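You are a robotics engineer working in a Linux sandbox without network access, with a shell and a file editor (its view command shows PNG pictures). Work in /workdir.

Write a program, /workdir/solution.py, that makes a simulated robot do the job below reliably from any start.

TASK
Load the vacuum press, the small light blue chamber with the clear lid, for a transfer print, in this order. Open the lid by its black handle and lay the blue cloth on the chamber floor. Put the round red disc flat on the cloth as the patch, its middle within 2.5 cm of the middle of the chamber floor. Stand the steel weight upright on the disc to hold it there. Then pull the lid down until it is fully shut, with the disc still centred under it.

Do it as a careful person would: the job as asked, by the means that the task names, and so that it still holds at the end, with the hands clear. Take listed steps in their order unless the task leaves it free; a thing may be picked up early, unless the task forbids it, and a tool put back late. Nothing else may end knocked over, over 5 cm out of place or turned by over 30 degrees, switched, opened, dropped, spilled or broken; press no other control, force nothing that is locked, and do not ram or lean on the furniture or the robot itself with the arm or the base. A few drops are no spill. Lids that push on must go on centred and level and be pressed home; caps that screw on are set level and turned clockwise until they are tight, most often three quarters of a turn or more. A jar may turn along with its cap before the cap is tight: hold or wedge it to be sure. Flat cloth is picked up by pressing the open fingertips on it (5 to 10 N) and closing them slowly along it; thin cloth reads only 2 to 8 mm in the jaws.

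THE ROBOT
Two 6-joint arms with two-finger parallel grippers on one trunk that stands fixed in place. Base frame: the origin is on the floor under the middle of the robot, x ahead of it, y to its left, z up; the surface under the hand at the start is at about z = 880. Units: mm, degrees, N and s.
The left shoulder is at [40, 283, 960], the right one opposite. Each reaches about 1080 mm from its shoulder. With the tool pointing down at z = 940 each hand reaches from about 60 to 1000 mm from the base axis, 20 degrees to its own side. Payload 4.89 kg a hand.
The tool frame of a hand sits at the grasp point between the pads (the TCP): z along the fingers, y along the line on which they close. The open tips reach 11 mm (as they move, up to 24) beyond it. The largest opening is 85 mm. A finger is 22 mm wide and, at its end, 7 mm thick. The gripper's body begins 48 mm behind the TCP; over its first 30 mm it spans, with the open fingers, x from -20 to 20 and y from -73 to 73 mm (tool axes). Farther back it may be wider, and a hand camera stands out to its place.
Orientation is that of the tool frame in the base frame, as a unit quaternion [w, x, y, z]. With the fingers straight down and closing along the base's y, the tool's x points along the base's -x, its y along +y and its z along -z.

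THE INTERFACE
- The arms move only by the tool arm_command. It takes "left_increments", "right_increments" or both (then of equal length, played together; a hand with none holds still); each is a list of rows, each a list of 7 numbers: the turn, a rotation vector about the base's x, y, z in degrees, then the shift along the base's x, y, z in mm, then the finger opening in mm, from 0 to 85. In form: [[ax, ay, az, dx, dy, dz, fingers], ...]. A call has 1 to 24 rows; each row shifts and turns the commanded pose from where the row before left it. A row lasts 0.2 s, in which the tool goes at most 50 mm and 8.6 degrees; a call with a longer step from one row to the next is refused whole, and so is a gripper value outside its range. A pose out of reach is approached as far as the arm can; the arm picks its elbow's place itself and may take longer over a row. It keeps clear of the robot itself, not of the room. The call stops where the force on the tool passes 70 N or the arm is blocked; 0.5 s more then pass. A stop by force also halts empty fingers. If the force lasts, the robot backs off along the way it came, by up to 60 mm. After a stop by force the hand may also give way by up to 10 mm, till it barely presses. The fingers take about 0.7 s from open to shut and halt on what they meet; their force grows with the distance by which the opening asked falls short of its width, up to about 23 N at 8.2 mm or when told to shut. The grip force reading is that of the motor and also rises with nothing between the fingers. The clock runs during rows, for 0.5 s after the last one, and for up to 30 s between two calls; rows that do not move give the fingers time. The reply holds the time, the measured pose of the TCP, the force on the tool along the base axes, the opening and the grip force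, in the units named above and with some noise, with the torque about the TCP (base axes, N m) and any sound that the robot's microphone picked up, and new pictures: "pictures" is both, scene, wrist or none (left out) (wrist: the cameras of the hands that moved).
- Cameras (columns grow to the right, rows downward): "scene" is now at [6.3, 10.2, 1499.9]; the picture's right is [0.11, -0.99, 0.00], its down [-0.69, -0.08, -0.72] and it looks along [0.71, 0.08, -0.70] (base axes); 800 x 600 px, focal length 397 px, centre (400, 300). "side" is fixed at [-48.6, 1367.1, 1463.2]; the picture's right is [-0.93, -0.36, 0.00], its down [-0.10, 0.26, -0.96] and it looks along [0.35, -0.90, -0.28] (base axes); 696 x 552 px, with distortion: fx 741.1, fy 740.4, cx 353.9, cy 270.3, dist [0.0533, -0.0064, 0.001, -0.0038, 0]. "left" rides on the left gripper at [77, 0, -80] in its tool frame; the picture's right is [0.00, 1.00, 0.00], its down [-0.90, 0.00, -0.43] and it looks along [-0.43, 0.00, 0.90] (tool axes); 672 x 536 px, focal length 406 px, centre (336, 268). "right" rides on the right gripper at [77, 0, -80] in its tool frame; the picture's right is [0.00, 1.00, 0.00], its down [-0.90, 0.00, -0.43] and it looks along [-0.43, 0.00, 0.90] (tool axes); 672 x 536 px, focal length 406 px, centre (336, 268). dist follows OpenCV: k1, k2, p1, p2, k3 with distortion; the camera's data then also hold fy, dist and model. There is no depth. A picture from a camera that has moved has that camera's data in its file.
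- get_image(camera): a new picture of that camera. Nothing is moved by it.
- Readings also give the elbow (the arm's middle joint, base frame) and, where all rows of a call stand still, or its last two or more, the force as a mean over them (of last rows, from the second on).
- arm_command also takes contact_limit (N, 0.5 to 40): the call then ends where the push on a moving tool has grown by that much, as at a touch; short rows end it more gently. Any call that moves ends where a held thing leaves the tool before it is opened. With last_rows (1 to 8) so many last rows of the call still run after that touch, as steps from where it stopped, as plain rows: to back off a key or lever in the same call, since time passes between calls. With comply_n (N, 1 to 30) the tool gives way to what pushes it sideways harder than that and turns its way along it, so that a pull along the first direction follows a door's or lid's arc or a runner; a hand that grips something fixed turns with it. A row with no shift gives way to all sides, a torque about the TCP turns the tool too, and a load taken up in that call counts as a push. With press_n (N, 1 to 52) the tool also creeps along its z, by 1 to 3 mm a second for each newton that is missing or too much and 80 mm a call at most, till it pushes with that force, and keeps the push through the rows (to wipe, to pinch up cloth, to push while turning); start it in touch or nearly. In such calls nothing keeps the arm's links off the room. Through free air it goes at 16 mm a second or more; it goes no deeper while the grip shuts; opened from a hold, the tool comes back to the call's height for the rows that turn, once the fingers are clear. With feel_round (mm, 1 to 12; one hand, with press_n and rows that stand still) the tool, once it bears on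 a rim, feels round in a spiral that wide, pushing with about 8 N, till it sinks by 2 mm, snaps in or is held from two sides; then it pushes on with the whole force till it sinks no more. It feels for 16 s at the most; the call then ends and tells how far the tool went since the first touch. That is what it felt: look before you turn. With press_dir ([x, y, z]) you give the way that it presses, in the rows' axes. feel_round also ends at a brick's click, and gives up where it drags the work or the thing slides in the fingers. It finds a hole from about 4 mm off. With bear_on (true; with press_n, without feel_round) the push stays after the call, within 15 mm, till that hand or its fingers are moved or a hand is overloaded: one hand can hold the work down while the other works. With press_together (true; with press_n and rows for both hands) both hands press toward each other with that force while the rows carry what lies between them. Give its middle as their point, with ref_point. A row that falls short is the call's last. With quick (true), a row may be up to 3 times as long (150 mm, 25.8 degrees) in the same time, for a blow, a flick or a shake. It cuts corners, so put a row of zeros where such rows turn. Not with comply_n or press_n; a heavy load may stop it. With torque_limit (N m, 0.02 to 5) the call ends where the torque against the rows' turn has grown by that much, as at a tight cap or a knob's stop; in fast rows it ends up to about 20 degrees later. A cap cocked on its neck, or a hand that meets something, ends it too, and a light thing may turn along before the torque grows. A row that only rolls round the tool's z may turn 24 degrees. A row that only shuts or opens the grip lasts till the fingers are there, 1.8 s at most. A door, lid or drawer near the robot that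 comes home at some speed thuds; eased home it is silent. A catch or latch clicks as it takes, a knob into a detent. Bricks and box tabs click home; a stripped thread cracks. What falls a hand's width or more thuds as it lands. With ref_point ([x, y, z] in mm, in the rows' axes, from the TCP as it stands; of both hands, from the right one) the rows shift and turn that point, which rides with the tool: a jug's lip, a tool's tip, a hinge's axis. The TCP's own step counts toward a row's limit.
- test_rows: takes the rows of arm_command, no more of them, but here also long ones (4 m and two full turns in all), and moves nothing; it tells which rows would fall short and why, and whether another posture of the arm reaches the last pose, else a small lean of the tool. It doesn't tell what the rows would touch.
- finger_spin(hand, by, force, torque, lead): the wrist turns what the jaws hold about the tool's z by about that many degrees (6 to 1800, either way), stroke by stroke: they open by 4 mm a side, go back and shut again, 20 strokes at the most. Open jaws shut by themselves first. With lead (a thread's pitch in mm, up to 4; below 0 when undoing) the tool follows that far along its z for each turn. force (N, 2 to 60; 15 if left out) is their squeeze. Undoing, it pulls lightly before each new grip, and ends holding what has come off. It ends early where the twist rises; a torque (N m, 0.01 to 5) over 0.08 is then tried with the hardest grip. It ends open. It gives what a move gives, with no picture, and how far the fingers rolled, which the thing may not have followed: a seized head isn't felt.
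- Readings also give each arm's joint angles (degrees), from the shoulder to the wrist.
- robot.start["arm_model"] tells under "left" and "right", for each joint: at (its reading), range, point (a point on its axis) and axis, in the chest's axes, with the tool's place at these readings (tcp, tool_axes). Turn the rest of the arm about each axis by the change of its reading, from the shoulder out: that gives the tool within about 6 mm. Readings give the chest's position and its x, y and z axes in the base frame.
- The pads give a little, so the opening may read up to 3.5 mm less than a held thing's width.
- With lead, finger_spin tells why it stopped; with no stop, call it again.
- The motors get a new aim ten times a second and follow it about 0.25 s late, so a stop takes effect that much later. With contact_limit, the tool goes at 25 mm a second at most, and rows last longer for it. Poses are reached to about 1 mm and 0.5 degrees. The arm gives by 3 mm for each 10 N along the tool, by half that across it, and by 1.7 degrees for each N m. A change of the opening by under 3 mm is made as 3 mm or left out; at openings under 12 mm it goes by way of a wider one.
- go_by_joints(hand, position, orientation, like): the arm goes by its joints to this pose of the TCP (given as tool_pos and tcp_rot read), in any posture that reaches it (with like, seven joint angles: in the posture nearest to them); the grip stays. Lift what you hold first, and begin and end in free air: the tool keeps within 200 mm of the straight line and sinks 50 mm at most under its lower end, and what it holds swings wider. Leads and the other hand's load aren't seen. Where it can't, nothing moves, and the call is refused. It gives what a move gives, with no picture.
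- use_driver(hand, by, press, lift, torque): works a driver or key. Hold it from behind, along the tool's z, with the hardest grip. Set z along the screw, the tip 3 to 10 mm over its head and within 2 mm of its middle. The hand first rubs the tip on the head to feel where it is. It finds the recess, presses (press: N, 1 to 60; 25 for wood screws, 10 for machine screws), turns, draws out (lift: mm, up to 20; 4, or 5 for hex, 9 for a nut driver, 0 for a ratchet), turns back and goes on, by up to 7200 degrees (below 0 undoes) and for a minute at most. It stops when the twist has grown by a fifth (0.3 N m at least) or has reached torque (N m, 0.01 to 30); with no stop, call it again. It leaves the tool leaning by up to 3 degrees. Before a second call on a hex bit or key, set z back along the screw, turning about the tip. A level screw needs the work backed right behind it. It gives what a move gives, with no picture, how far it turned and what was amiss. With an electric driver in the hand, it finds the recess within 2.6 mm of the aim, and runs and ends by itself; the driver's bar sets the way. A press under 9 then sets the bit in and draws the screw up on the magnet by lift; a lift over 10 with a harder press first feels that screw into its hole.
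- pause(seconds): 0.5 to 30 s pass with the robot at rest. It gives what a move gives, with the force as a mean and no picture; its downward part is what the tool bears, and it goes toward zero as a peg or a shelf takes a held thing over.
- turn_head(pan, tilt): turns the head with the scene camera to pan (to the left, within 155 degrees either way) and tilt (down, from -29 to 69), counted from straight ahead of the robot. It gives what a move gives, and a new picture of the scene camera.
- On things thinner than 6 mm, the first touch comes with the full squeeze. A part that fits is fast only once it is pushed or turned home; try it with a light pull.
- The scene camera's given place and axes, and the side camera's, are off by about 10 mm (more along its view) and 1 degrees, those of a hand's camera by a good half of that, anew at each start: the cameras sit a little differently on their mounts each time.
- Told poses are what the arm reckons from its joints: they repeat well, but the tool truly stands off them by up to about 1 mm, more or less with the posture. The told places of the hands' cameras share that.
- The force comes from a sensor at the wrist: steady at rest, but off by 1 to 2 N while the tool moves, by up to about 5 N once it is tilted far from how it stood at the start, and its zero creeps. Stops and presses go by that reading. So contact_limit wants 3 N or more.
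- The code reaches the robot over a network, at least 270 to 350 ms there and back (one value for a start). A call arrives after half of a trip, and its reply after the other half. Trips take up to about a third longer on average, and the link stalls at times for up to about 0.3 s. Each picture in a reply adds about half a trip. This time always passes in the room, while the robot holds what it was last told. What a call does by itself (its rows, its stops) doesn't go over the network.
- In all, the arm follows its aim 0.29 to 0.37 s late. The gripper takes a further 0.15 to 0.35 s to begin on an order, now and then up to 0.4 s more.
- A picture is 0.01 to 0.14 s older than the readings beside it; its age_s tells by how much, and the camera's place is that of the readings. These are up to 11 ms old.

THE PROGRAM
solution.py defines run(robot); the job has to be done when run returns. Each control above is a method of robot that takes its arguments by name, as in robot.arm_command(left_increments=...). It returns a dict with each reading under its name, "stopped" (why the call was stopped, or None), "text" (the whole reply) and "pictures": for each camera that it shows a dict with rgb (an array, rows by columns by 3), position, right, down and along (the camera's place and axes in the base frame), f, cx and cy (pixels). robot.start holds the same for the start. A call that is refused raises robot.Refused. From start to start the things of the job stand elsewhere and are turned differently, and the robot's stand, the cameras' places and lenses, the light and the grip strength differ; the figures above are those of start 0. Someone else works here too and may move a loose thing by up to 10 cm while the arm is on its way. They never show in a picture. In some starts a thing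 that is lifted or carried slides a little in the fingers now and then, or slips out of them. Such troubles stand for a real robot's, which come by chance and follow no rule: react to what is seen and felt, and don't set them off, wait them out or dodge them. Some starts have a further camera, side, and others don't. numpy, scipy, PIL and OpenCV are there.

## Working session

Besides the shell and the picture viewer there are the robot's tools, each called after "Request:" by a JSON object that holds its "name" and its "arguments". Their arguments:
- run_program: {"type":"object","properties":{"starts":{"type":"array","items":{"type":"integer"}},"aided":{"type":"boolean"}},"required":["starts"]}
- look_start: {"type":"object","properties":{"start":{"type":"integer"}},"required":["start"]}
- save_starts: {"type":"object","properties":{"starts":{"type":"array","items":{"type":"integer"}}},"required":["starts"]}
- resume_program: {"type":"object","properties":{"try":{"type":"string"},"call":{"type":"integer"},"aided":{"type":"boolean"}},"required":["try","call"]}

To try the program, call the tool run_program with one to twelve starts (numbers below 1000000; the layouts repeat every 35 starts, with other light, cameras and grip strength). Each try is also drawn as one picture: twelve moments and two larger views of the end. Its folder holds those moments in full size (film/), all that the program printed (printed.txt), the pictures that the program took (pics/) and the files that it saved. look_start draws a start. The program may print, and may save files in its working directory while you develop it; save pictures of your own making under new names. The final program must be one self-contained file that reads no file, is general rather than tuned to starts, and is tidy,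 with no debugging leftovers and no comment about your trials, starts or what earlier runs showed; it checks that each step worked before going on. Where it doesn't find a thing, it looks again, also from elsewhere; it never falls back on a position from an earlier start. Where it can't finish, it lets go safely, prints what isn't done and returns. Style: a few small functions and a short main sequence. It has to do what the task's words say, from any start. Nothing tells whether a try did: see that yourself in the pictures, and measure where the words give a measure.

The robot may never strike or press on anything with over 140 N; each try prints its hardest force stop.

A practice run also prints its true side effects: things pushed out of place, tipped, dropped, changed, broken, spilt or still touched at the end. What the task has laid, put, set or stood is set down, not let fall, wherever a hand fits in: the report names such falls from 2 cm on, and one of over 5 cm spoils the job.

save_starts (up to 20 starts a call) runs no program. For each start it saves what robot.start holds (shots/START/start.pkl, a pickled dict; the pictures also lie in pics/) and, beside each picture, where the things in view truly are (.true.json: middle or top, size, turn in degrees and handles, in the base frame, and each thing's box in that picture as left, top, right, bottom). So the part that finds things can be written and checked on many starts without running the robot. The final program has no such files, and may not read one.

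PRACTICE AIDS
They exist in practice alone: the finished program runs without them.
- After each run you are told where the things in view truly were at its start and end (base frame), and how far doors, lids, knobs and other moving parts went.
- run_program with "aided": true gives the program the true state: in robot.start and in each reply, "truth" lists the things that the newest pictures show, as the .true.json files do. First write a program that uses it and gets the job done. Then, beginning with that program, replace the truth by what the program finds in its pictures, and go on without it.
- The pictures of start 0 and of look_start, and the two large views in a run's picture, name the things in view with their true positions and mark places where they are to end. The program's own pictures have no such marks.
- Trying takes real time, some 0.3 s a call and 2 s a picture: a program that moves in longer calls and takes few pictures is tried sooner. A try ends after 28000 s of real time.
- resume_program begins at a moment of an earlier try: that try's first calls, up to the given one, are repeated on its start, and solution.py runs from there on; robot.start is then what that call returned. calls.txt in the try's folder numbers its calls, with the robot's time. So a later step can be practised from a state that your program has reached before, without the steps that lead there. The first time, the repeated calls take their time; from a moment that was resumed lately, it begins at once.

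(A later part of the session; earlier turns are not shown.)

```bash
cd /workdir; cat dev/main.py
```

```text
"""Loads the vacuum press: lid up, cloth in, disc on the cloth, weight on the disc, lid down.

Places are in mm in the press's frame, which is found by the cameras: its origin is the middle
of the chamber floor, x points to the hinge, y to the left and z up.
"""
from collections import namedtuple
from itertools import product
from typing import NamedTuple

import cv2
import numpy as np
from scipy import ndimage, optimize, signal
from scipy.spatial.transform import Rotation

BENCH, BENCH_EDGE = -20, -345       # z of the bench top, x of its front edge
LANE = -220                         # x of the free strip of bench in front of the equipment
GASKET = (103, 95.5, 66.5)          # half length, half width and height of the black gasket
HINGE = np.array([113, 0, 82])
HANDLE = np.array([-198, 0, 36])    # from the hinge, with the lid shut
LID_OPEN = 84
PLAY = 22                           # how much wider than a thing the fingers open for it
EQUIPMENT = np.array([              # lowest and highest corners
    [(-109, -102, -20), (-97, 102, 67)], [(92, -106, -20), (150, 106, 310)],        # front wall, raised lid
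    [(-109, -102, -20), (109, -90, 67)], [(-109, 90, -20), (109, 102, 67)],         # side walls
    [(-120, -253, -20), (102, -121, 140)], [(-146, -202, -20), (-120, -172, 42)],   # pump, its switch
    [(-120, -900, -20), (300, -377, 290)], [(-165, -660, -20), (-120, -630, 210)],  # oven, its handle
    [(-96, 472, -20), (60, 680, 55)], [(-130, 545, -20), (-96, 582, 25)],           # torque checker, its switch
    [(-66, 280, 70), (-34, 600, 102)]])                                             # its arm
ALLEY = 190                         # y of the way between the press and the torque checker's arm
MIDDLE, FREE_SPOT = (0, 0), (-215, -20)
TURNING_PLACE = (-140, 160, 300)    # where the left hand has room to turn on its side
PARKED = {'left': (-230, 220, 400), 'right': (-230, -400, 400)}


class Trouble(Exception):
    """A step did not go as it should."""


class Pose(namedtuple('Pose', 'at rot')):
    def moved(self, x=0, y=0, z=0):
        return Pose(np.add(self.at, (x, y, z)), self.rot)

    def back(self, distance):
        return self.moved(*self.rot.apply([0, 0, -distance]))


def turn(axis, degrees):
    return Rotation.from_euler(axis, degrees, degrees=True)


DOWN = turn('y', 180)               # fingers down, closing along y
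ACROSS = turn('z', -90) * DOWN      # and closing along x
OVER_CHAMBER = Pose((-15, 0, 180), DOWN)


def leaning(yaw, lean):
    return turn('z', yaw) * turn('y', -lean) * DOWN


def yaw_and_lean(pose):
    return (pose.rot * DOWN.inv()).as_euler('ZYX', degrees=True)[:2] * (1, -1)


def in_lane(pose):
    return pose.moved(x=min(0, LANE - pose.at[0]))


class Thing(NamedTuple):
    """The disc or the weight: how it looks, how it is taken, and where it was seen."""
    name: str
    colour: str
    edges: list                         # height, points and normals of each, as seen from above
    top: float
    seat: float                         # the height that it rests at in the chamber
    over: float                         # the height that it crosses the chamber's wall at
    width: float
    tips: float                         # how high the fingertips take it
    yaws: tuple = range(-90, 91, 15)    # how the hand may be turned
    leans: tuple = (0,)                 # and lean towards its camera
    lying: bool = False
    at: np.ndarray = None
    heading: float = 0

    @property
    def hand(self):
        return 'right' if self.at[1] < -110 else 'left'


def ring(height, radius):
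    normals = np.exp(1j * np.arange(0, 2 * np.pi, 0.5 / radius))
    return height, radius * normals, normals


def mirrored_lines(height, *ends):
    points = np.concatenate([np.linspace(start, end, 30) for start, end in ends])
    normals = np.repeat([1j * (end - start) / abs(end - start) for start, end in ends], 30)
    return height, np.r_[points, points.conj()], np.r_[normals, normals.conj()]


DISC = Thing('disc', 'red', [ring(0, 25), ring(8, 25)], top=8, seat=1, over=88, width=50, tips=1)
WEIGHT = Thing('weight', 'grey', [ring(0, 22.5), ring(38, 22.5), ring(55, 13.5)],
               top=55, seat=9, over=106, width=45, tips=6)
LYING_WEIGHT = WEIGHT._replace(top=45, seat=4, tips=12, leans=(-15, 0, 15, 30), lying=True, edges=[
    mirrored_lines(22.5, (-17 + 22.5j, 19 + 22.5j)),                                        # sides
    mirrored_lines(41, (-17.5, -17.5 + 17j), (19, 19 + 17j)),                               # ends
    mirrored_lines(41, *[(-13 + 1j * y, 14 + 1j * y) for y in range(1, 19, 2)]),            # streaks of light
    mirrored_lines(31, (37, 37 + 11j), (31.5, 31.5 + 11j),
                   *[(22 + 1j * y, 28 + 1j * y) for y in range(1, 9, 2)])])                 # knob and neck


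# ---------------------------------------------------------------- moving

class Rig:
    """The robot's hands and cameras, in the press's frame."""

    def __init__(self, robot):
        self.robot, self.reading = robot, robot.start
        self.origin, self.axes = np.array([0, 0, 880.0 - BENCH]), Rotation.identity()
        self.opening = {'left': 85, 'right': 85}
        self.mount_error = {}
        self.lid = 0

    def shift_frame(self, place, yaw):
        self.origin = self.origin + self.axes.apply([place[0], place[1], 0])
        self.axes = self.axes * turn('z', yaw)

    def pose(self, hand):
        to_press = self.axes.inv()
        return Pose(to_press.apply(self.reading[hand + '_tool_pos'] - self.origin),
                    to_press * Rotation.from_quat(np.roll(self.reading[hand + '_tcp_rot'], -1)))

    def look(self, camera):
        picture = dict(self.robot.get_image(camera=camera)['pictures'][camera])
        to_press = self.axes.inv()
        picture['axes'] = to_press.apply([picture[k] for k in ('right', 'down', 'along')])
        picture['position'] = (to_press.apply(picture['position'] - self.origin)
                               + self.mount_error.get(camera, np.zeros(3)) @ picture['axes'])
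        return picture

    def send(self, rows, **options):
        """Plays rows for one hand or both; says whether a touch that was asked for ended them."""
        increments = {hand + '_increments': np.array(rows[hand], float).tolist() for hand in rows}
        self.reading = self.robot.arm_command(**increments, **options)
        stopped = self.reading['stopped']
        if stopped and 'as much as was asked' not in stopped:
            raise Trouble(stopped)
        return bool(stopped)

    def move(self, paths, step=40, opening=None, **options):
        """Takes each hand through its poses, in rows of at most `step` mm, or till it touches."""
        if opening is not None:
            self.opening.update(dict.fromkeys(paths, opening))
        now, rows, ends = [self.pose(hand) for hand in paths], [], []
        for goals in zip(*paths.values()):
            turns = [np.degrees((b.rot * a.rot.inv()).as_rotvec()) for a, b in zip(now, goals)]
            shifts = np.array([np.subtract(b.at, a.at) for a, b in zip(now, goals)])
            count = 1 + int(max(np.linalg.norm(turns, axis=1).max() / 7, np.linalg.norm(shifts, axis=1).max() / step))
            row = np.c_[self.axes.apply(turns) / count, self.axes.apply(shifts) / count,
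                        [self.opening[hand] for hand in paths]]
            rows += [row] * count
            ends += [[pose.at for pose in now] + shifts * (n + 1) / count for n in range(count)]
            now = goals
        for call in np.array_split(range(len(rows)), (len(rows) + 23) // 24):
            if self.send(dict(zip(paths, np.swapaxes(rows, 0, 1)[:, call])), **options):
                return True
            for hand, end in zip(paths, ends[call[-1]]):
                if np.linalg.norm(self.pose(hand).at - end) > 8:
                    raise Trouble(f'the {hand} hand fell short')
        return False

    def go(self, hand, *poses, **options):
        return self.move({hand: poses}, **options)

    def grip(self, hand, opening):
        self.opening[hand] = opening
        self.send({hand: [[0] * 6 + [opening]]})
        return self.reading[hand + '_width']

    def travel(self, hand, goal, opening=85):
        """Takes an empty hand up and out to the free lane, along it and in to its goal."""
        def way_out(pose):
            if pose.rot.apply([0, 0, 1])[2] > -0.7:
                return [Pose(TURNING_PLACE, pose.rot), Pose(TURNING_PLACE, DOWN)]
            up = pose.moved(z=max(0, 150 - pose.at[2]))
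            return [up, Pose(in_lane(up).at, leaning(yaw_and_lean(up)[0], 0))]

        now = self.pose(hand)
        if np.linalg.norm(now.at - goal.at) > 10 or (goal.rot * now.rot.inv()).magnitude() > 0.1:
            self.go(hand, *way_out(now), *reversed(way_out(goal)), goal, opening=opening)

    def park(self, *hands):
        for hand in hands:
            self.travel(hand, Pose(PARKED[hand], DOWN))

    def make_way_for(self, hand):
        self.park(*set(PARKED) - {hand})


# ---------------------------------------------------------------- seeing

def grid(centre, reach, step):
    spans = [np.arange(c - r, c + r + step / 2, step) for c, r in zip(centre, reach)]
    return np.stack(np.meshgrid(*spans, indexing='ij'), -1)


def channel(picture, colour):
    """How bright, red or blue each pixel is, whatever the exposure and the colour cast."""
    rgb = np.log(picture['rgb'].astype(np.float32) + 8)
    white = np.percentile(rgb[np.ptp(rgb, axis=2) < 0.35], 75, axis=0)
    r, g, b = np.moveaxis(np.float32(rgb - white), 2, 0)
    return {'grey': (r + g + b) / 3, 'red': np.maximum(r - np.maximum(g, b), 0.2), 'blue': b - r}[colour]


def sample(picture, image, xy, z):
    """The image's values at a 2-D array of places; nought where they are out of view."""
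    rays = np.dstack([xy, np.broadcast_to(z, xy.shape[:2])]) - picture['position']
    right, down, along = np.moveaxis(rays @ picture['axes'].T, 2, 0)
    zoom = picture['f'] / np.maximum(along, 1)
    return cv2.remap(image, np.float32(picture['cx'] + zoom * right),
                     np.float32(picture['cy'] + zoom * down), cv2.INTER_LINEAR)


def in_chamber(xy):
    return (np.abs(xy)[..., :2] < GASKET[:2]).all(axis=-1)


def ground(xy, thing):
    return np.where(in_chamber(xy), thing.seat, BENCH)


def gap(points):
    """How far each point is from the equipment."""
    return np.min([np.linalg.norm(points - np.clip(points, *corners), axis=-1) for corners in EQUIPMENT], axis=0)


def gasket_line(x=0, y=0, yaw=0, percent=0):
    along, end = np.linspace(-1, 1, 100), np.ones(100)
    line = GASKET[0] * np.r_[along, along, end, -end] + 1j * GASKET[1] * np.r_[end, -end, along, along]
    line = line * (1 + percent / 100) * np.exp(1j * np.radians(yaw))
    return np.c_[line.real + x, line.imag + y]


def see_press(picture, centre=(0, 0), reach=(190, 190), yaws=(-2, 0, 2), sizes=range(-12, 13, 2)):
    """Where the press's origin seems to be and how it is turned, by the gasket's dark frame."""
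    xy = grid(centre, reach, 2)
    view = sample(picture, channel(picture, 'grey'), xy, GASKET[2])
    dark = np.minimum(cv2.morphologyEx(view, cv2.MORPH_BLACKHAT, np.ones((7, 7))), 1)
    dark = cv2.GaussianBlur(dark, (0, 0), 1)

    def match(yaw, size):
        frame = np.zeros((161, 161), np.float32)
        np.add.at(frame, tuple(np.int32(gasket_line(0, 0, yaw, size).T / 2 + 80.5)), 1 / 400)
        score = cv2.filter2D(dark, -1, frame, borderType=cv2.BORDER_CONSTANT)
        return score.max(), *xy.reshape(-1, 2)[score.argmax()], yaw, size

    def misfit(fit):
        return -ndimage.map_coordinates(dark, (gasket_line(*fit) - xy[0, 0]).T / 2, order=1).mean()

    rough = np.array(max(match(yaw, size) for yaw in yaws for size in sizes)[1:])
    fine = optimize.minimize(misfit, rough, method='Nelder-Mead',
                             options={'initial_simplex': np.vstack([rough, rough + 2 * np.eye(4)])})
    if -fine.fun < 0.5:
        raise Trouble('the press is not in sight')
    x, y, yaw, size = fine.x
    eye = picture['position']
    return eye + ([x, y, GASKET[2]] - eye) / (1 + size / 100) - [0, 0, GASKET[2]], yaw


def sharp_edges(view, step, faint):
    """Each edge as a complex number of size 1 and twice its normal's angle; soft shadows are left out."""
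    view = cv2.GaussianBlur(view, (0, 0), 0.3 + 1 / max(step, 1)) - cv2.GaussianBlur(view, (0, 0), 6 * step ** 2)
    slope = np.dstack(np.gradient(view, step)) @ [1, 1j]
    return slope ** 2 / (np.abs(slope) ** 2 + faint ** 2)


def edge_pattern(edge, heading, step, eye):
    """What sharp_edges makes of one edge of a thing; of the lowest, only the half towards the eye shows."""
    height, points, normals = edge
    spokes, spin = grid((0, 0), (42, 42), step), np.exp(1j * np.radians(heading))
    distances = np.abs((spokes @ [1, 1j])[..., None] - points * spin)
    band = np.exp(-0.5 * (distances.min(axis=2) / 1.2) ** 2) * ((height > 0) | (spokes @ eye > 0))
    return band * (normals[distances.argmin(axis=2)] * spin) ** 2


def edge_fits(picture, form, xy, step):
    """Each heading that a form may have, and how well its edges then fit the picture at each place."""
    image, floor = channel(picture, form.colour), ground(xy, form)
    possible = (gap(np.dstack([xy, floor])) > 18) & (xy[..., 0] > BENCH_EDGE)
    for colour in {'red', 'blue'} - {form.colour}:
        possible &= sample(picture, channel(picture, colour), xy, floor + form.top) < 0.4
    faint, eye = 0.008 if form.colour == 'grey' else 0.03, picture['position'][:2] - xy.mean(axis=(0, 1))
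    views = [sharp_edges(sample(picture, image, xy, floor + height), step, faint) for height, _, _ in form.edges]
    for heading in range(-180, 180, 10) if form.lying else [0]:
        patterns = [edge_pattern(edge, heading, step, eye) for edge in form.edges]
        sizes = np.abs(patterns).sum(axis=(1, 2), keepdims=True)
        fits = possible * [signal.correlate(*pair, 'same', 'fft').real for pair in zip(views, patterns)]
        if form.lying:      # straight edges abound, so each part has to fit
            yield heading, 1.35 * np.maximum(fits / sizes, 0).prod(axis=0) ** (1 / len(fits))
        else:
            yield heading, fits.sum(axis=0) / sizes.sum()


def see(picture, forms, near=None):
    """The form of a thing that fits the picture best, with its place, or None.
    Looks all over the bench, or near a place."""
    if near is None:
        centre, reach, step, enough = (-130, 0), (240, 660), 2, 0.44
    else:
        centre, reach, step, enough = near[:2], (125, 125), 1, 0.38
    xy, best = grid(centre, reach, step), None
    for form in forms:
        for heading, fit in edge_fits(picture, form, xy, step):
            if fit.max() > enough:
                enough, place = fit.max(), xy.reshape(-1, 2)[fit.argmax()]
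                best = form._replace(at=np.append(place, ground(place, form)), heading=heading)
    return best
< truncated lines 318-391 >
           * turn('x', -67 - lift / 5) * turn('z', 90) * DOWN)
    return Pose(bar.back(9).at + turn('y', pitch).apply([0, 0, lift]), rot)


def held_lid_angle(rig):
    x, _, z = rig.pose('left').back(-9).at - HINGE
    return np.degrees(np.arctan2(z, -x) - np.arctan2(HANDLE[2], -HANDLE[0]))


def check_lid(rig):
    """Looks at the handle from beside the lid and corrects the angle that it is believed to have."""
    for guess in (rig.lid, 0, 28, 56, LID_OPEN):
        rig.travel('left', at_handle(guess, 32, 150), opening=26)
        angle = see_lid(rig.look('left'), guess)
        if angle is not None:
            rig.lid = rig.lid if abs(angle - rig.lid) < 3 else angle
            return
    raise Trouble("the lid's handle is not in sight")


def swing_lid(rig, goal):
    rig.park('right')
    check_lid(rig)
    try:
        if (rig.go('left', at_handle(rig.lid, 32), step=10, opening=26, contact_limit=12)
                or rig.go('left', at_handle(rig.lid), step=5, contact_limit=12)
                or not 8 < rig.grip('left', 0) < 16):
            raise Trouble('the handle is not in the fingers')
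        rig.go('left', *map(at_handle, np.linspace(rig.lid, max(goal, 3), 24)[1:]))
        pressed = goal == 0 and rig.go('left', at_handle(-3), step=1.5, contact_limit=15)
        if goal == 0 and (not pressed or held_lid_angle(rig) > 0.8):
            raise Trouble('the lid does not come down on its gasket')
    finally:
        if rig.opening['left'] == 0:
            rig.lid = max(0, held_lid_angle(rig))
            rig.grip('left', 26)
        rig.go('left', at_handle(rig.lid, 32, max(0, rig.pose('left').at[1])), step=8)
        rig.go('left', at_handle(rig.lid, 32, 150), step=25)
    check_lid(rig)
    if abs(rig.lid - goal) > 3:
        raise Trouble(f'the lid stands at {rig.lid:.0f} degrees')


def look_inside(rig):
    rig.make_way_for('left')
    rig.travel('left', OVER_CHAMBER)
    return rig.look('left')


def survey(rig):
    """Pictures of the bench: from the head, then from the hands."""
    rig.park('right', 'left')
    for pan in (15, -25, 50):
        rig.robot.turn_head(pan=pan, tilt=48)
        yield rig.look('scene')
    yield look_inside(rig)
    for hand, x, y in (('left', LANE, 60), ('left', LANE, 300), ('left', 20, 330),
                       ('right', LANE, -200), ('right', LANE, -480)):
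        rig.make_way_for(hand)
        rig.travel(hand, Pose((x, y, 260), DOWN))
        yield rig.look(hand)


# ---------------------------------------------------------------- the cloth

def find_cloth(rig):
    """Seeks the cloth on the bench, then looks at it from above."""
    for picture in survey(rig):
        cloth = see_cloth(picture)
        if cloth is not None:
            rig.make_way_for('left')
            rig.travel('left', Pose((-260, cloth[:, 1].mean(), 280), DOWN))
            return see_cloth(rig.look('left'))
    return None


def near_corner(cloth, yaw, side):
    return cloth[np.argmax(cloth @ turn('z', yaw).apply([-1, side, 0])[:2])]


def pinch(rig, hand, pose):
    """Presses the fingertips on the cloth and closes them slowly along it."""
    rig.go(hand, pose.moved(z=10), opening=22)
    rig.go(hand, pose.moved(z=-15), step=5, contact_limit=4)
    rig.opening[hand] = 0
    rig.send({hand: [[0] * 6 + [w] for w in (22, 22, 17.6, 13.2, 8.8, 4.4, 0, 0, 0, 0)]}, press_n=7)
    if rig.reading[hand + '_width'] < 1.2:
        raise Trouble(f'the {hand} hand has not caught the cloth')


def take_cloth(rig, cloth):
    """Pinches the cloth at its near corners; the right hand leans away to make room for the left."""
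    yaw = (cv2.minAreaRect(np.float32(cloth))[2] + 45) % 90 - 45
    frame = turn('z', yaw)
    corners = {side: near_corner(cloth, yaw, side) for side in (1, -1)}
    left, right = (Pose(np.append(corners[side], BENCH + 25) + frame.apply([19, inset, 0]), frame * ACROSS)
                   for side, inset in ((1, -22), (-1, 44)))
    rig.go('left', left.moved(y=130, z=200))
    rig.travel('right', right.moved(z=40))
    cloth = see_cloth(rig.look('right'))
    if cloth is None or np.linalg.norm(near_corner(cloth, yaw, -1) - corners[-1]) > 10:
        raise Trouble('the cloth has been moved')
    pinch(rig, 'right', right)
    rig.go('right', Pose(right.at + frame.apply([0, -10, 8]), frame * turn('x', 27) * ACROSS))
    rig.go('left', left.moved(y=20, z=90), opening=22)
    pinch(rig, 'left', left)


def draw_cloth_in(rig):
    """Draws the held cloth in over the front wall, so that it lands spread, and lets go."""
    apart = np.linalg.norm((rig.pose('left').at - rig.pose('right').at)[:2]) - 3

    def carry(*places, **options):
        rig.move({hand: [Pose((x, y - 58, z), turn('y', -pitch) * turn('x', roll) * ACROSS) for x, z, pitch in places]
                  for hand, y, roll in (('left', apart, -27), ('right', 0, 0))}, **options)

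    carry((-280, 70, 0), (-190, 195, 10), step=25)
    carry((-100, 180, 15), (-30, 125, 22), step=15)
    carry((20, 97, 25), (55, 84, 27), step=10)
    carry(*[(55, 84, 27)] * 4, opening=18)
    carry((35, 130, 27), (-50, 220, 20), step=20)
    rig.go('right', Pose((LANE, -250, 330), ACROSS))
    rig.go('left', OVER_CHAMBER, opening=85)


# ---------------------------------------------------------------- the disc and the weight

def off_by(thing, place):
    return np.inf if thing is None else np.hypot(thing.at[0] - place[0], thing.at[1] - place[1])


def reach_for(thing):
    """The plainest pose to close the fingers on a thing in that leaves the hand room, and that room."""
    half = (thing.width + PLAY) / 2
    parts = [(-11, 11, half + 8, 20), (-12, 12, half + 27, -20),                        # fingers
             (-20, 20, 64 + half / 5, -48), (-40, 40, 40, -78), (-58, 100, 25, -62)]    # body, camera
    hand = np.vstack([np.mgrid[x0:x1:9j, -y:y:9j, z:z - 160:9j].reshape(3, -1).T for x0, x1, y, z in parts])
    choices = []
    for yaw, lean in product(thing.yaws, thing.leans):
        ahead = turn('z', yaw).apply([13, 0, 11 * np.sign(lean)]) * np.sin(np.radians(lean))
        tips = Pose(thing.at + ahead, leaning(yaw, lean)).moved(z=thing.tips)
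        pose = tips.back(24 - thing.width ** 2 / 900)       # the tips reach further as they close
        room = gap(pose.rot.apply(hand) + pose.at).min()
        choices.append(((room >= 3, min(room, 25) - abs(yaw) / 15 - abs(lean) / 5), pose, room))
    return max(choices, key=lambda choice: choice[0])[1:]


def find(rig, *forms):
    """Seeks a thing, then looks at it from above with the hand on its side of the bench."""
    for form in forms:
        for picture in survey(rig):
            thing = see(picture, [form])
            if thing:
                rig.make_way_for(thing.hand)
                above = Pose((min(thing.at[0] + 35, 20 if thing.hand == 'left' else -200), thing.at[1], 160), DOWN)
                rig.travel(thing.hand, OVER_CHAMBER if in_chamber(thing.at) else above)
                thing = see(rig.look(thing.hand), forms, thing.at)
            if thing:
                return thing
    raise Trouble(f'the {forms[0].name} is not in sight')


def close_in(rig, thing):
    """Brings the hand just above a thing and aims anew where it can be told from there.
    Gives the pose to close the fingers in."""
    hand = thing.hand
    rig.make_way_for(hand)
    for _ in range(3):
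        pose, room = reach_for(thing)
        if room < 3:
            raise Trouble(f'there is no room for the hand at the {thing.name}')
        rig.travel(hand, pose.back(120 - thing.tips))
        slant = -pose.rot.apply([0, 0, 1])[2]
        rig.go(hand, pose.back((thing.top + 15 - thing.tips) / slant), opening=thing.width + PLAY)
        seen = thing if in_chamber(thing.at) or thing.lying else see(rig.look(hand), [thing], thing.at)
        if off_by(seen, thing.at) < 10:
            return pose.moved(*(seen.at - thing.at)), seen
        rig.go(hand, pose.back(120 - thing.tips))
        if off_by(seen, thing.at) > 25:
            break
        thing = seen
    raise Trouble(f'the {thing.name} has been moved')


def take(rig, thing):
    """Grips a thing; gives the hand's pose and where it was taken."""
    hand = thing.hand
    pose, thing = close_in(rig, thing)
    blocked = rig.go(hand, pose, step=5, contact_limit=6)
    if blocked or abs(rig.grip(hand, 0) - thing.width + 1) > 4:
        rig.grip(hand, thing.width + PLAY)
        rig.go(hand, pose.back(120 - thing.tips))
        raise Trouble(f'the {thing.name} is not in the fingers')
    return pose, thing.at


def set_down(rig, thing, pose):
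    """Lowers the held thing till it rests, lets go and draws back."""
    if not rig.go(thing.hand, pose.moved(z=-12), step=2.5, contact_limit=3):
        raise Trouble(f'the {thing.name} has not touched down')
    rig.grip(thing.hand, thing.width + 14)
    rig.go(thing.hand, rig.pose(thing.hand).back(70), step=20)


def bring_out(rig, thing):
    """Brings a thing out from among the equipment, with a leaning hand if need be:
    the disc is slid under the fingertips, the weight is carried by its knob."""
    hand, (x, y, z) = thing.hand, thing.at
    aside = min(0, ALLEY - y) if x > -66 else 0
    out = next((to - x for to in range(int(x) - 20, LANE, -10)
                if reach_for(thing._replace(at=np.array([to, y + aside, z])))[1] > 30), LANE - x)
    if thing.name == 'disc':
        pose, _ = close_in(rig, thing._replace(width=0, tips=thing.top, leans=(0, 15, 30, 40)))
        rig.grip(hand, 0)
        rig.go(hand, pose.moved(z=-5), step=2.5, contact_limit=3)
        rig.go(hand, rig.pose(hand).moved(x=out), step=10, press_n=6, press_dir=[0, 0, -1])
        rig.go(hand, rig.pose(hand).moved(z=40))
    else:
        knob = thing._replace(width=27, tips=40, leans=(-15, 0, 15, 30))
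        pose, _ = take(rig, knob)
        rig.go(hand, pose.moved(z=5), pose.moved(0, aside, 5), pose.moved(out, aside, 10), step=15)
        set_down(rig, knob, pose.moved(out, aside))


def find_in_reach(rig, *forms):
    """Finds a thing and, if it stands too near the equipment to be taken, brings it out."""
    thing = find(rig, *forms)
    if thing.lying or in_chamber(thing.at) or reach_for(thing)[1] >= 20:
        return thing
    bring_out(rig, thing)
    return find(rig, *forms)


def put(rig, thing, goal):
    """Carries a thing, low except over the chamber's wall, and sets it down at a place;
    the lying weight is laid along the lane."""
    if thing.lying:
        thing = thing._replace(yaws=[(thing.heading + 90) % 180 - 90])
    elif in_chamber(thing.at):
        thing = thing._replace(leans=(0, 10, 20))
    pose, place = take(rig, thing)
    yaw, lean = yaw_and_lean(pose)

    def holding(x, y, z):
        return Pose((x, y, z) + pose.at - place, leaning(np.copysign(90, yaw) if thing.lying else 0, lean))

    lifted, target = pose.moved(z=35), holding(*goal[:2], ground(goal, thing))
    ramp = [holding(LANE, 0, BENCH + 35), holding(-165, 0, thing.over)]
    if in_chamber(place):
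        way = [] if in_chamber(goal) else [pose.moved(z=thing.over - place[2]), *reversed(ramp)]
    else:
        way = [in_lane(lifted)]
        way += [*ramp, holding(*goal[:2], thing.over)] if in_chamber(goal) else []
    rig.go(thing.hand, lifted, *way, target.moved(z=35), step=35)
    set_down(rig, thing, target)


def tip_over(rig, thing, start, end):
    """Rights a fallen thing on the free spot: the hand takes it leaning one way along the lane
    and sets it down leaning the other."""
    put(rig, thing, FREE_SPOT)
    thing = find(rig, thing)
    side = -1 if thing.heading > 0 else 1
    pose, _ = take(rig, thing._replace(yaws=[90], leans=[side * start]))
    tipped = Pose(pose.at, leaning(90, side * end))
    rig.go(thing.hand, pose.moved(z=35), tipped.moved(z=35))
    set_down(rig, thing, tipped)


# ---------------------------------------------------------------- the job

def open_lid(rig):
    swing_lid(rig, LID_OPEN)


def lay_cloth(rig):
    cloth = find_cloth(rig)
    if cloth is not None:
        take_cloth(rig, cloth)
        draw_cloth_in(rig)
    picture = look_inside(rig)
    if (sample(picture, channel(picture, 'blue'), grid(MIDDLE, (30, 30), 2), 2) > 0.25).mean() < 0.95:
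        raise Trouble('the cloth does not lie on the chamber floor')


def lay_disc(rig):
    disc = find_in_reach(rig, DISC)
    if not shows_grooves(rig.look(disc.hand), disc):
        tip_over(rig, disc, 40, -65)
        disc = find(rig, DISC)
    put(rig, disc, MIDDLE)
    picture = look_inside(rig)
    disc = see(picture, [DISC], MIDDLE)
    if off_by(disc, MIDDLE) > 10 or not shows_grooves(picture, disc):
        raise Trouble('the disc does not lie face up in the middle')
    return disc


def stand_weight(rig):
    disc = see(look_inside(rig), [DISC], MIDDLE)
    weight = find_in_reach(rig, WEIGHT, LYING_WEIGHT)
    if weight.lying:
        tip_over(rig, weight, 40, -40)
        weight = find(rig, WEIGHT)
    if off_by(disc, MIDDLE) > 12:       # the disc has been shifted or is covered
        if in_chamber(weight.at):
            put(rig, weight, (LANE, ALLEY))
        disc = lay_disc(rig)
        weight = find_in_reach(rig, WEIGHT)
    put(rig, weight, disc.at)
    check_stack(rig)


def shut_lid(rig):
    swing_lid(rig, 0)


def check_stack(rig):
    """The weight stands in the middle, and the disc does not show anywhere but under it."""
    picture = look_inside(rig)
    weight, disc = see(picture, [WEIGHT, LYING_WEIGHT], MIDDLE), see(picture, [DISC], MIDDLE)
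    if off_by(weight, MIDDLE) > 16 or weight.lying or disc and off_by(disc, weight.at) > 8:
        raise Trouble('the weight does not stand on the disc in the middle')


def clear_hands(rig):
    """Sets down in the lane whatever a hand still holds, and parks both hands."""
    for hand in ('right', 'left'):
        if rig.opening[hand] == 0 and rig.grip(hand, 0) > 1.2:
            x, y, z = rig.pose(hand).at
            up = rig.pose(hand).moved(z=max(30, 170 - z) if x > -170 and abs(y) < 120 else 30)
            rig.go(hand, up, in_lane(up), step=20)
            rig.go(hand, in_lane(up).moved(z=BENCH + 10 - up.at[2]), step=5, contact_limit=3)
            rig.grip(hand, 70)
    rig.park('right', 'left')


def worked(rig, step):
    try:
        step(rig)
        return True
    except (Trouble, rig.robot.Refused) as trouble:
        print(f'{step.__name__}: {trouble}')
        return False


def attempt(rig, step, tries=10):
    """Tries a step till it works, clearing the hands after each failure."""
    for _ in range(tries):
        if worked(rig, step):
            return True
        if not worked(rig, clear_hands):
            break
    return False


def run(robot):
    rig = Rig(robot)
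    steps = [locate_press, open_lid, lay_cloth, lay_disc, stand_weight, shut_lid, check_stack, clear_hands]
    while steps and attempt(rig, steps[0]):
        steps.pop(0)
    print('Not done: ' + ', '.join(step.__name__ for step in steps) if steps else 'The press is loaded and shut.')
```

```bash
cd /workdir; ls runs | tail -15; cat runs/033_start107/printed.txt | head -30; cut -c1-260 runs/033_start107/calls.txt | tail -60
```

```text
032_start63
032_start65
032_start66
033_start105
033_start106
033_start107
033_start108
033_start109
033_start112
033_start113
033_start117
033_start118
033_start119
033_start120
033_start121
lay_disc: the disc has been moved
stand_weight: the left hand fell short
stand_weight: the left hand fell short
stand_weight: the left hand fell short
stand_weight: the left hand fell short
stand_weight: the left hand fell short
stand_weight: the left hand fell short
stand_weight: the left hand fell short
stand_weight: the left hand fell short
stand_weight: the left hand fell short
stand_weight: the left hand fell short
Not done: stand_weight, shut_lid, check_stack, clear_hands
138 348.5 s arm_command
139 348.9 s get_image
140 353.6 s arm_command
141 354.9 s turn_head
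142 355.5 s get_image
143 359.1 s arm_command
144 359.5 s get_image
145 364.1 s arm_command
146 366.2 s arm_command
147 366.5 s get_image
148 370.3 s arm_command
149 374.1 s arm_command
150 378.5 s arm_command
151 378.9 s get_image
152 383.6 s arm_command
153 384.9 s turn_head
154 385.5 s get_image
155 389.2 s arm_command
156 389.5 s get_image
157 393.8 s arm_command
158 395.9 s arm_command
159 396.3 s get_image
160 400.0 s arm_command
161 403.8 s arm_command
162 408.2 s arm_command
163 408.6 s get_image
164 413.3 s arm_command
165 414.6 s turn_head
166 415.2 s get_image
167 418.9 s arm_command
168 419.2 s get_image
169 423.5 s arm_command
170 424.9 s arm_command
171 425.3 s get_image
172 429.0 s arm_command
173 432.8 s arm_command
174 437.2 s arm_command
175 437.6 s get_image
176 442.5 s arm_command
177 443.9 s turn_head
178 444.4 s get_image
179 448.1 s arm_command
180 448.4 s get_image
181 452.9 s arm_command
182 454.3 s arm_command
183 454.7 s get_image
184 458.5 s arm_command
185 462.3 s arm_command
186 466.7 s arm_command
187 467.1 s get_image
188 471.8 s arm_command
189 473.1 s turn_head
190 473.7 s get_image
191 477.4 s arm_command
192 477.8 s get_image
193 482.2 s arm_command
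194 484.3 s arm_command
195 484.7 s get_image
196 488.4 s arm_command
197 492.2 s arm_command
```

```bash
cd /workdir; sed -n 315,395p dev/main.py; cat dev/log.py; cat dev/ed.py
```

```text
                best = form._replace(at=np.append(place, ground(place, form)), heading=heading)
    return best


def shows_grooves(picture, disc):
    """Whether the disc's upper face, which has two fine round grooves, is up."""
    xy = grid((0, 0), (22, 22), 0.5)
    view = sample(picture, channel(picture, 'grey'), xy + disc.at[:2], disc.at[2] + disc.top)
    spokes = xy @ [1, 1j]
    roundness = (sharp_edges(view, 0.5, 0.005) * np.exp(-2j * np.angle(spokes))).real
    return roundness[np.abs(np.abs(spokes) - 18) < 3].mean() > 0.12


def see_cloth(picture):
    """The places on the bench that the cloth covers, or None."""
    xy = grid((-240, 0), (128, 450), 1)
    blue = sample(picture, channel(picture, 'blue'), xy, BENCH + 2) > 0.25
    bright = sample(picture, channel(picture, 'grey'), xy, BENCH + 2) > -0.9
    patches, _ = ndimage.label(ndimage.binary_opening(blue & bright, iterations=2))
    areas = np.bincount(patches.ravel(), weights=patches.ravel() > 0)
    return xy[patches == areas.argmax()] if areas.max() > 5000 else None


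def see_lid(picture, about):
    """How far the lid is open, by where the near half of its black handle is on its arc."""
    angles = about + np.arange(-20, 20, 0.25)
    bars = HINGE + turn('y', angles[:, None]).apply(HANDLE)[:, None] + np.outer(np.arange(4, 45, 4), [0, 1, 0])
    across = np.cross(bars - picture['position'], [0, 1, 0])
    across /= np.linalg.norm(across, axis=2, keepdims=True)
    grey = channel(picture, 'grey')

    def darker_side(offset):
        return np.minimum(*(sample(picture, grey, p[..., :2], p[..., 2])
                            for p in (bars - offset * across, bars + offset * across)))

    score = ndimage.gaussian_filter1d(np.clip(darker_side(9) - darker_side(3), 0, 1).mean(axis=1), 3) * (angles > -6)
    return max(0, angles[score.argmax()]) if score.max() > 0.52 else None


# ---------------------------------------------------------------- the press and its lid

def locate_press(rig):
    """Finds the press, and by it how each camera sits on its mount."""
    for pan in (15, -25, 50):
        rig.robot.turn_head(pan=pan, tilt=48)
        try:
            ahead = rig.axes.inv().apply([650, 0, 0] - rig.origin)
            rig.shift_frame(*see_press(rig.look('scene'), ahead[:2], (400, 700), range(-40, 41, 4), (-3, 0, 3)))
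            break
        except Trouble:
            continue
    else:
        raise Trouble('the press is not in sight')
    rig.mount_error = {}
    rig.park('left')
    rig.travel('right', Pose((-90, 0, 220), DOWN))
    views = [('right', rig.look('right'))]
    rig.park('right')
    views.append(('scene', rig.look('scene')))
    for side in (1, -1):    # from opposite sides the mount's error cancels
        rig.go('left', Pose((-60, 0, 220), DOWN), Pose((-20, 30 * side, 200), turn('z', -90 * side) * DOWN))
        views.append(('left', rig.look('left')))
    places, yaws = zip(*(see_press(picture) for _, picture in views))
    origin = np.mean(places[2:], axis=0) * [1, 1, 0]
    for (camera, picture), place in zip(views, places):
        rig.mount_error[camera] = picture['axes'] @ (origin - place)
    rig.shift_frame(origin, np.mean(yaws))


def at_handle(angle, lift=0, aside=0):
    """The left hand on the handle, from the side so that the wrist stays under the shelf;
    or lifted off it and drawn aside."""
    pitch = angle * 6 / 7 - 35
    holding = turn('y', pitch) * turn('x', -67) * turn('z', 90) * DOWN
    bar = Pose(HINGE + turn('y', angle).apply(HANDLE) + [0, aside - 11, 0], holding)
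    rot = (turn('z', lift / 12 + aside / 8) * turn('y', pitch * (1 - lift / 80))
           * turn('x', -67 - lift / 5) * turn('z', 90) * DOWN)
    return Pose(bar.back(9).at + turn('y', pitch).apply([0, 0, lift]), rot)


def held_lid_angle(rig):


# ---- dev logging
import pickle, builtins, sys
np.set_printoptions(precision=1, suppress=True, linewidth=220)
_G = globals()
_rig = [None]
_f = open('log.txt', 'w')
def _log(*a): builtins.print(*a, file=_f, flush=True)
def print(*a): _log('!!', *a); builtins.print(*[str(x)[:130] for x in a])
_last = {}
def _truth(r):
    rig = _rig[0]; out = []
    for t in r.get('truth', []):
        n = t['name']; o = None
        P = lambda p: rig.axes.inv().apply(np.array(p, float) - rig.origin)
        if n == 'vacuum chamber floor': o = f"F{P(t['top'])}"
        if n == 'vacuum chamber lid': o = f"lid {t['now']}"
        if n == 'metal disc': o = f"D{P(t['centre'])} t{t['tilt']}"
        if n == 'test weight': o = f"W{P(t['centre'])} t{t['tilt']}"
        if n == 'lens cloth': o = f"C{P(t['centre'])} {P(t['own_corners']).round().astype(int).tolist()} top{t['top_z']-900} o{t['lies_open']}"
        if o and _last.get(n) != o: out.append(o); _last[n] = o
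    return ' '.join(out)
class _Spy:
    def __init__(s, robot): s._r = robot; s.n = 0
    def __getattr__(s, k):
        f = getattr(s._r, k)
        if k not in ('arm_command', 'get_image', 'turn_head', 'pause'): return f
        def g(**kw):
            r = f(**kw); s.n += 1; rig = _rig[0]
            if k == 'arm_command':
                for h in ('left', 'right'):
                    if h + '_increments' in kw:
                        p = rig.axes.inv().apply(np.array(r[h + '_tool_pos']) - rig.origin)
                        o = ' '.join(f'{a[:5]}={b}' for a, b in kw.items() if 'incr' not in a)
                        st = r['stopped'] or ''
                        _log(f"  #{s.n} t{r['t']:.0f} {h[0]} n{len(kw[h + '_increments'])} {p} F{np.array(r[h + '_contact_force'])} w{r[h + '_width']}/{r[h + '_finger_force']} J{np.array(r[h + '_joint angles']).round().astype(int)[[0, 1, 3, 4, 5, 6]]} {o} {'TOUCH' if 'as much' in st else st[:100]}",
                              [l for l in r['text'].split('\n') if 'sound' in l or 'short' in l or 'heard' in l] or '')
            elif k == 'get_image': _log(f"  #{s.n} img {kw['camera']}", _truth(r)); _rig[0].truth = r.get('truth')
            return r
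        return g
_STEPS = 'locate_press open_lid lay_cloth lay_disc stand_weight shut_lid bring_out tip_over clear_hands check_stack'.split()
_best = {}
_ef = edge_fits
def edge_fits(picture, form, xy, step):
    for h, fit in _ef(picture, form, xy, step):
        k = 'L' if form.lying else form.name[0]; _best[k] = max(_best.get(k, 0), round(float(fit.max()), 2)); yield h, fit
def _wrap(name):
    f = _G[name]
    def g(*a, **k):
        if name in _STEPS: _log('==', name)
        if name == 'see': _best.clear()
        r = f(*a, **k)
        if name.startswith('see') or name in ('near_corner', 'shows_grooves', 'held_lid_angle'): _log('    ', name, (r.name, r.lying, r.at, r.heading) if name == 'see' and r else (len(r), r.mean(0)) if name == 'see_cloth' and r is not None else r, dict(_best) if name == 'see' else '')
        if name == 'reach_for' and sys._getframe(1).f_code.co_name == 'close_in': _log('     reach', r[0].at, (r[0].rot * DOWN.inv()).as_euler('ZYX', degrees=True)[:2].round(), round(r[1]))
        if name == 'locate_press': _log('    ', a[0].origin, a[0].axes.as_rotvec(degrees=True), a[0].mount_error)
        return r
    g.__name__ = name; _G[name] = g
for _n in _STEPS + 'see_press see see_cloth shows_grooves see_lid near_corner held_lid_angle reach_for'.split():
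    if _n in _G: _wrap(_n)
_init = Rig.__init__
def _i(self, robot): _init(self, robot); _rig[0] = self
Rig.__init__ = _i
_look = Rig.look
def _l(self, camera):
    p = _look(self, camera)
    pickle.dump({**{k: p[k] for k in ('position', 'axes', 'f', 'cx', 'cy')}, 'png': cv2.imencode('.png', p['rgb'][..., ::-1])[1], 'cam': camera, 'truth': self.truth, 'origin': self.origin}, open(f'look_{self.robot.n:03d}.pkl', 'wb'))
    return p
Rig.look = _l
_run = run
def run(robot): _run(_Spy(robot))
class Ed:
    def __init__(s,f='/workdir/dev/main.py'): s.f=f;s.s=open(f).read()
    def sub(s,a,b,new):
        i=s.s.index(a);j=s.s.index(b,i) if b else len(s.s);s.s=s.s[:i]+new+s.s[j:]
    def rep(s,a,b):
        assert s.s.count(a)==1,(a,s.s.count(a));s.s=s.s.replace(a,b)
    def save(s):
        open(s.f,'w').write(s.s);compile(s.s,'m','exec');open('/workdir/solution.py','w').write(s.s+open('/workdir/dev/log.py').read())
```

```bash
cd /workdir; ls runs/033_start107 runs/033_start107/pics | head -100; cat runs/033_start107/calls.txt | sed -n 80,135p; cat dev/mkres.py; cat dev/mkres2.py; cat dev/ds.py
```

```text
runs/033_start107:
calls.txt
film
film.png
pics
printed.txt
solution.py

runs/033_start107/pics:
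000_left.json
000_left.png
000_right.json
000_right.png
000_scene.json
000_scene.png
000_side.json
000_side.png
001_scene.json
001_scene.png
002_scene.json
002_scene.png
006_right.json
006_right.png
009_scene.json
009_scene.png
012_left.json
012_left.png
016_left.json
016_left.png
021_left.json
021_left.png
033_left.json
033_left.png
037_scene.json
037_scene.png
038_scene.json
038_scene.png
040_left.json
040_left.png
044_right.json
044_right.png
068_left.json
068_left.png
070_scene.json
070_scene.png
071_scene.json
071_scene.png
073_right.json
073_right.png
074_right.json
074_right.png
078_right.json
078_right.png
081_scene.json
081_scene.png
082_scene.json
082_scene.png
084_right.json
084_right.png
085_right.json
085_right.png
088_right.json
088_right.png
100_left.json
100_left.png
101_left.json
101_left.png
103_scene.json
103_scene.png
104_scene.json
104_scene.png
106_left.json
106_left.png
109_left.json
109_left.png
114_left.json
114_left.png
117_scene.json
117_scene.png
118_scene.json
118_scene.png
120_left.json
120_left.png
123_left.json
123_left.png
128_left.json
128_left.png
130_scene.json
130_scene.png
131_scene.json
131_scene.png
133_left.json
133_left.png
136_left.json
136_left.png
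141_left.json
141_left.png
143_scene.json
143_scene.png
144_scene.json
80 206.7 s arm_command
81 208.0 s turn_head
82 208.6 s get_image
83 212.2 s arm_command
84 212.5 s get_image
85 216.6 s arm_command
86 218.6 s arm_command
87 219.0 s get_image
88 222.7 s arm_command
89 226.5 s arm_command
90 230.9 s arm_command
91 231.3 s get_image
92 236.0 s arm_command
93 237.4 s turn_head
94 237.9 s get_image
95 241.6 s arm_command
96 241.9 s get_image
97 246.2 s arm_command
98 248.2 s arm_command
99 248.6 s get_image
100 252.3 s arm_command
101 256.1 s arm_command
102 260.5 s arm_command
103 260.8 s get_image
104 265.5 s arm_command
105 266.9 s turn_head
106 267.4 s get_image
107 271.2 s arm_command
108 271.5 s get_image
109 275.8 s arm_command
110 277.2 s arm_command
111 277.5 s get_image
112 281.3 s arm_command
113 285.1 s arm_command
114 289.5 s arm_command
115 289.9 s get_image
116 294.6 s arm_command
117 295.9 s turn_head
118 296.4 s get_image
119 300.2 s arm_command
120 300.5 s get_image
121 305.0 s arm_command
122 306.4 s arm_command
123 306.8 s get_image
124 310.5 s arm_command
125 314.3 s arm_command
126 318.7 s arm_command
127 319.1 s get_image
128 323.8 s arm_command
129 325.2 s turn_head
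130 325.7 s get_image
131 329.4 s arm_command
132 329.7 s get_image
133 334.1 s arm_command
134 336.2 s arm_command
135 336.5 s get_image
"""mkres.py RUN 'python code with rig' -> solution.py for a resume"""
import sys,re
run,code=sys.argv[1:3]
l=[x for x in open(f'/workdir/runs/{run}/log.txt') if "'scene': array" in x][-1]
o=[float(v) for v in re.findall(r'\[([^\]]*)\]',l)[0].split()];yaw=float(re.findall(r'\[([^\]]*)\]',l)[1].split()[2])
me=l[l.index('{'):].strip().replace('array','np.array')
s=open('/workdir/dev/main.py').read()+open('/workdir/dev/log.py').read()+f'''
def run(robot):
    rig = Rig(_Spy(robot)); rig.origin = np.array({o}); rig.axes = turn('z', {yaw}); rig.mount_error = {me}; rig.lid = 84
    _log('    ', rig.origin, rig.axes.as_rotvec(degrees=True), rig.mount_error)
    {code}
'''
compile(s,'s','exec');open('/workdir/solution.py','w').write(s)
"""mkres2.py RUN:CALL:firststep ... -> solution.py for several resumes"""
import sys,re
T=[]
for a in sys.argv[1:]:
    run,call,first=a.split(':')
    lines=open(f'/workdir/runs/{run}/log.txt').read().split('\n')
    l=[x for x in lines if "'scene': array" in x][-1]
    o=[float(v) for v in re.findall(r'\[([^\]]*)\]',l)[0].split()];yaw=float(re.findall(r'\[([^\]]*)\]',l)[1].split()[2])
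    me=l[l.index('{'):].strip().replace('array','np.array')
    c=[x for x in open(f'/workdir/runs/{run}/calls.txt') if re.match(rf'\s*{call}\b',x)][0];print(c[:150].strip())
    t=float(re.search(r'([\d.]+) s',c).group(1)) if re.search(r'([\d.]+) s',c) else float(re.findall(r'[\d.]+',c)[1])
    T.append(f'({t}, {o}, {yaw}, {me}, {first})');print(t)
s=open('/workdir/dev/main.py').read()+open('/workdir/dev/log.py').read()+f'''
def run(robot):
    t, o, yaw, me, first = min([{", ".join(T)}], key=lambda r: abs(r[0] - robot.start['t']))
    rig = Rig(_Spy(robot)); rig.origin = np.array(o); rig.axes = turn('z', yaw); rig.mount_error = me; rig.lid = 84
    _log('    ', rig.origin, rig.axes.as_rotvec(degrees=True), rig.mount_error); print(t, robot.start['t'])
    steps = [lay_cloth, lay_disc, stand_weight, shut_lid, check_stack, clear_hands]
    for step in steps[steps.index(first):]:
        if not attempt(rig, step, 4): break
'''
compile(s,'s','exec');open('/workdir/solution.py','w').write(s)
import sys,glob,pickle,cv2,numpy as np
sys.path.insert(0,'/workdir/dev')
from main import *
np.set_printoptions(precision=1,suppress=True,linewidth=200)
def ld(f):
    p=pickle.load(open(f,'rb'));p['rgb']=cv2.imdecode(p['png'],1)[...,::-1].copy()
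    p['T']={t['name']:t for t in p['truth'] or []};p['name']=f.split('/')[-2]+' '+f[-7:-4];return p
def L(run,n): return ld(f'/workdir/runs/{run}/look_{n:03d}.pkl')
def px(p,P):
    r=(np.array(P,float)-p['position'])@p['axes'].T;return np.array([p['cx'],p['cy']])+p['f']*r[...,:2]/r[...,2:]
def crop(p,P,mm=70,S=300):
    c=px(p,P);k=p['f']*mm/((np.array(P)-p['position'])@p['axes'][2]);M=np.array([[S/2/k,0,S/2-c[0]*S/2/k],[0,S/2/k,S/2-c[1]*S/2/k]])
    im=cv2.warpAffine(p['rgb'][...,::-1],M,(S,S),flags=cv2.INTER_CUBIC);cv2.putText(im,p['name'],(3,12),0,.4,(0,255,255),1,cv2.LINE_AA);return im
def sheet(ims,cols,out='/workdir/v/a.png'):
    ims=list(ims)
    while len(ims)%cols: ims.append(0*ims[0])
    cv2.imwrite(out,np.vstack([np.hstack(ims[i:i+cols]) for i in range(0,len(ims),cols)]))
def W(p): return np.array(p['T']['test weight']['centre'])-p['origin']
if __name__=='__main__':
    l=[('018_start5',n) for n in(85,88,97)]+[('018_start2',n) for n in(72,75,84,94,109)]+[('018_start3',111),('018_start28',131),('018_start11',81)]
    ims=[]
    for r,n in l:
        try:p=L(r,n);ims.append(crop(p,W(p),55))
        except Exception as e:print(r,n,e)
    for r in('018_start3','018_start2','018_start4','018_start13'):
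        fs=[p for p in map(ld,sorted(glob.glob(f'/workdir/runs/{r}/look_*.pkl'))) if 'test weight' in p['T'] and W(p)[2]>30 and abs(p['position'][1])<20]
        ims+=[crop(p,W(p),55) for p in fs[:2]]
    sheet(ims,5)
```

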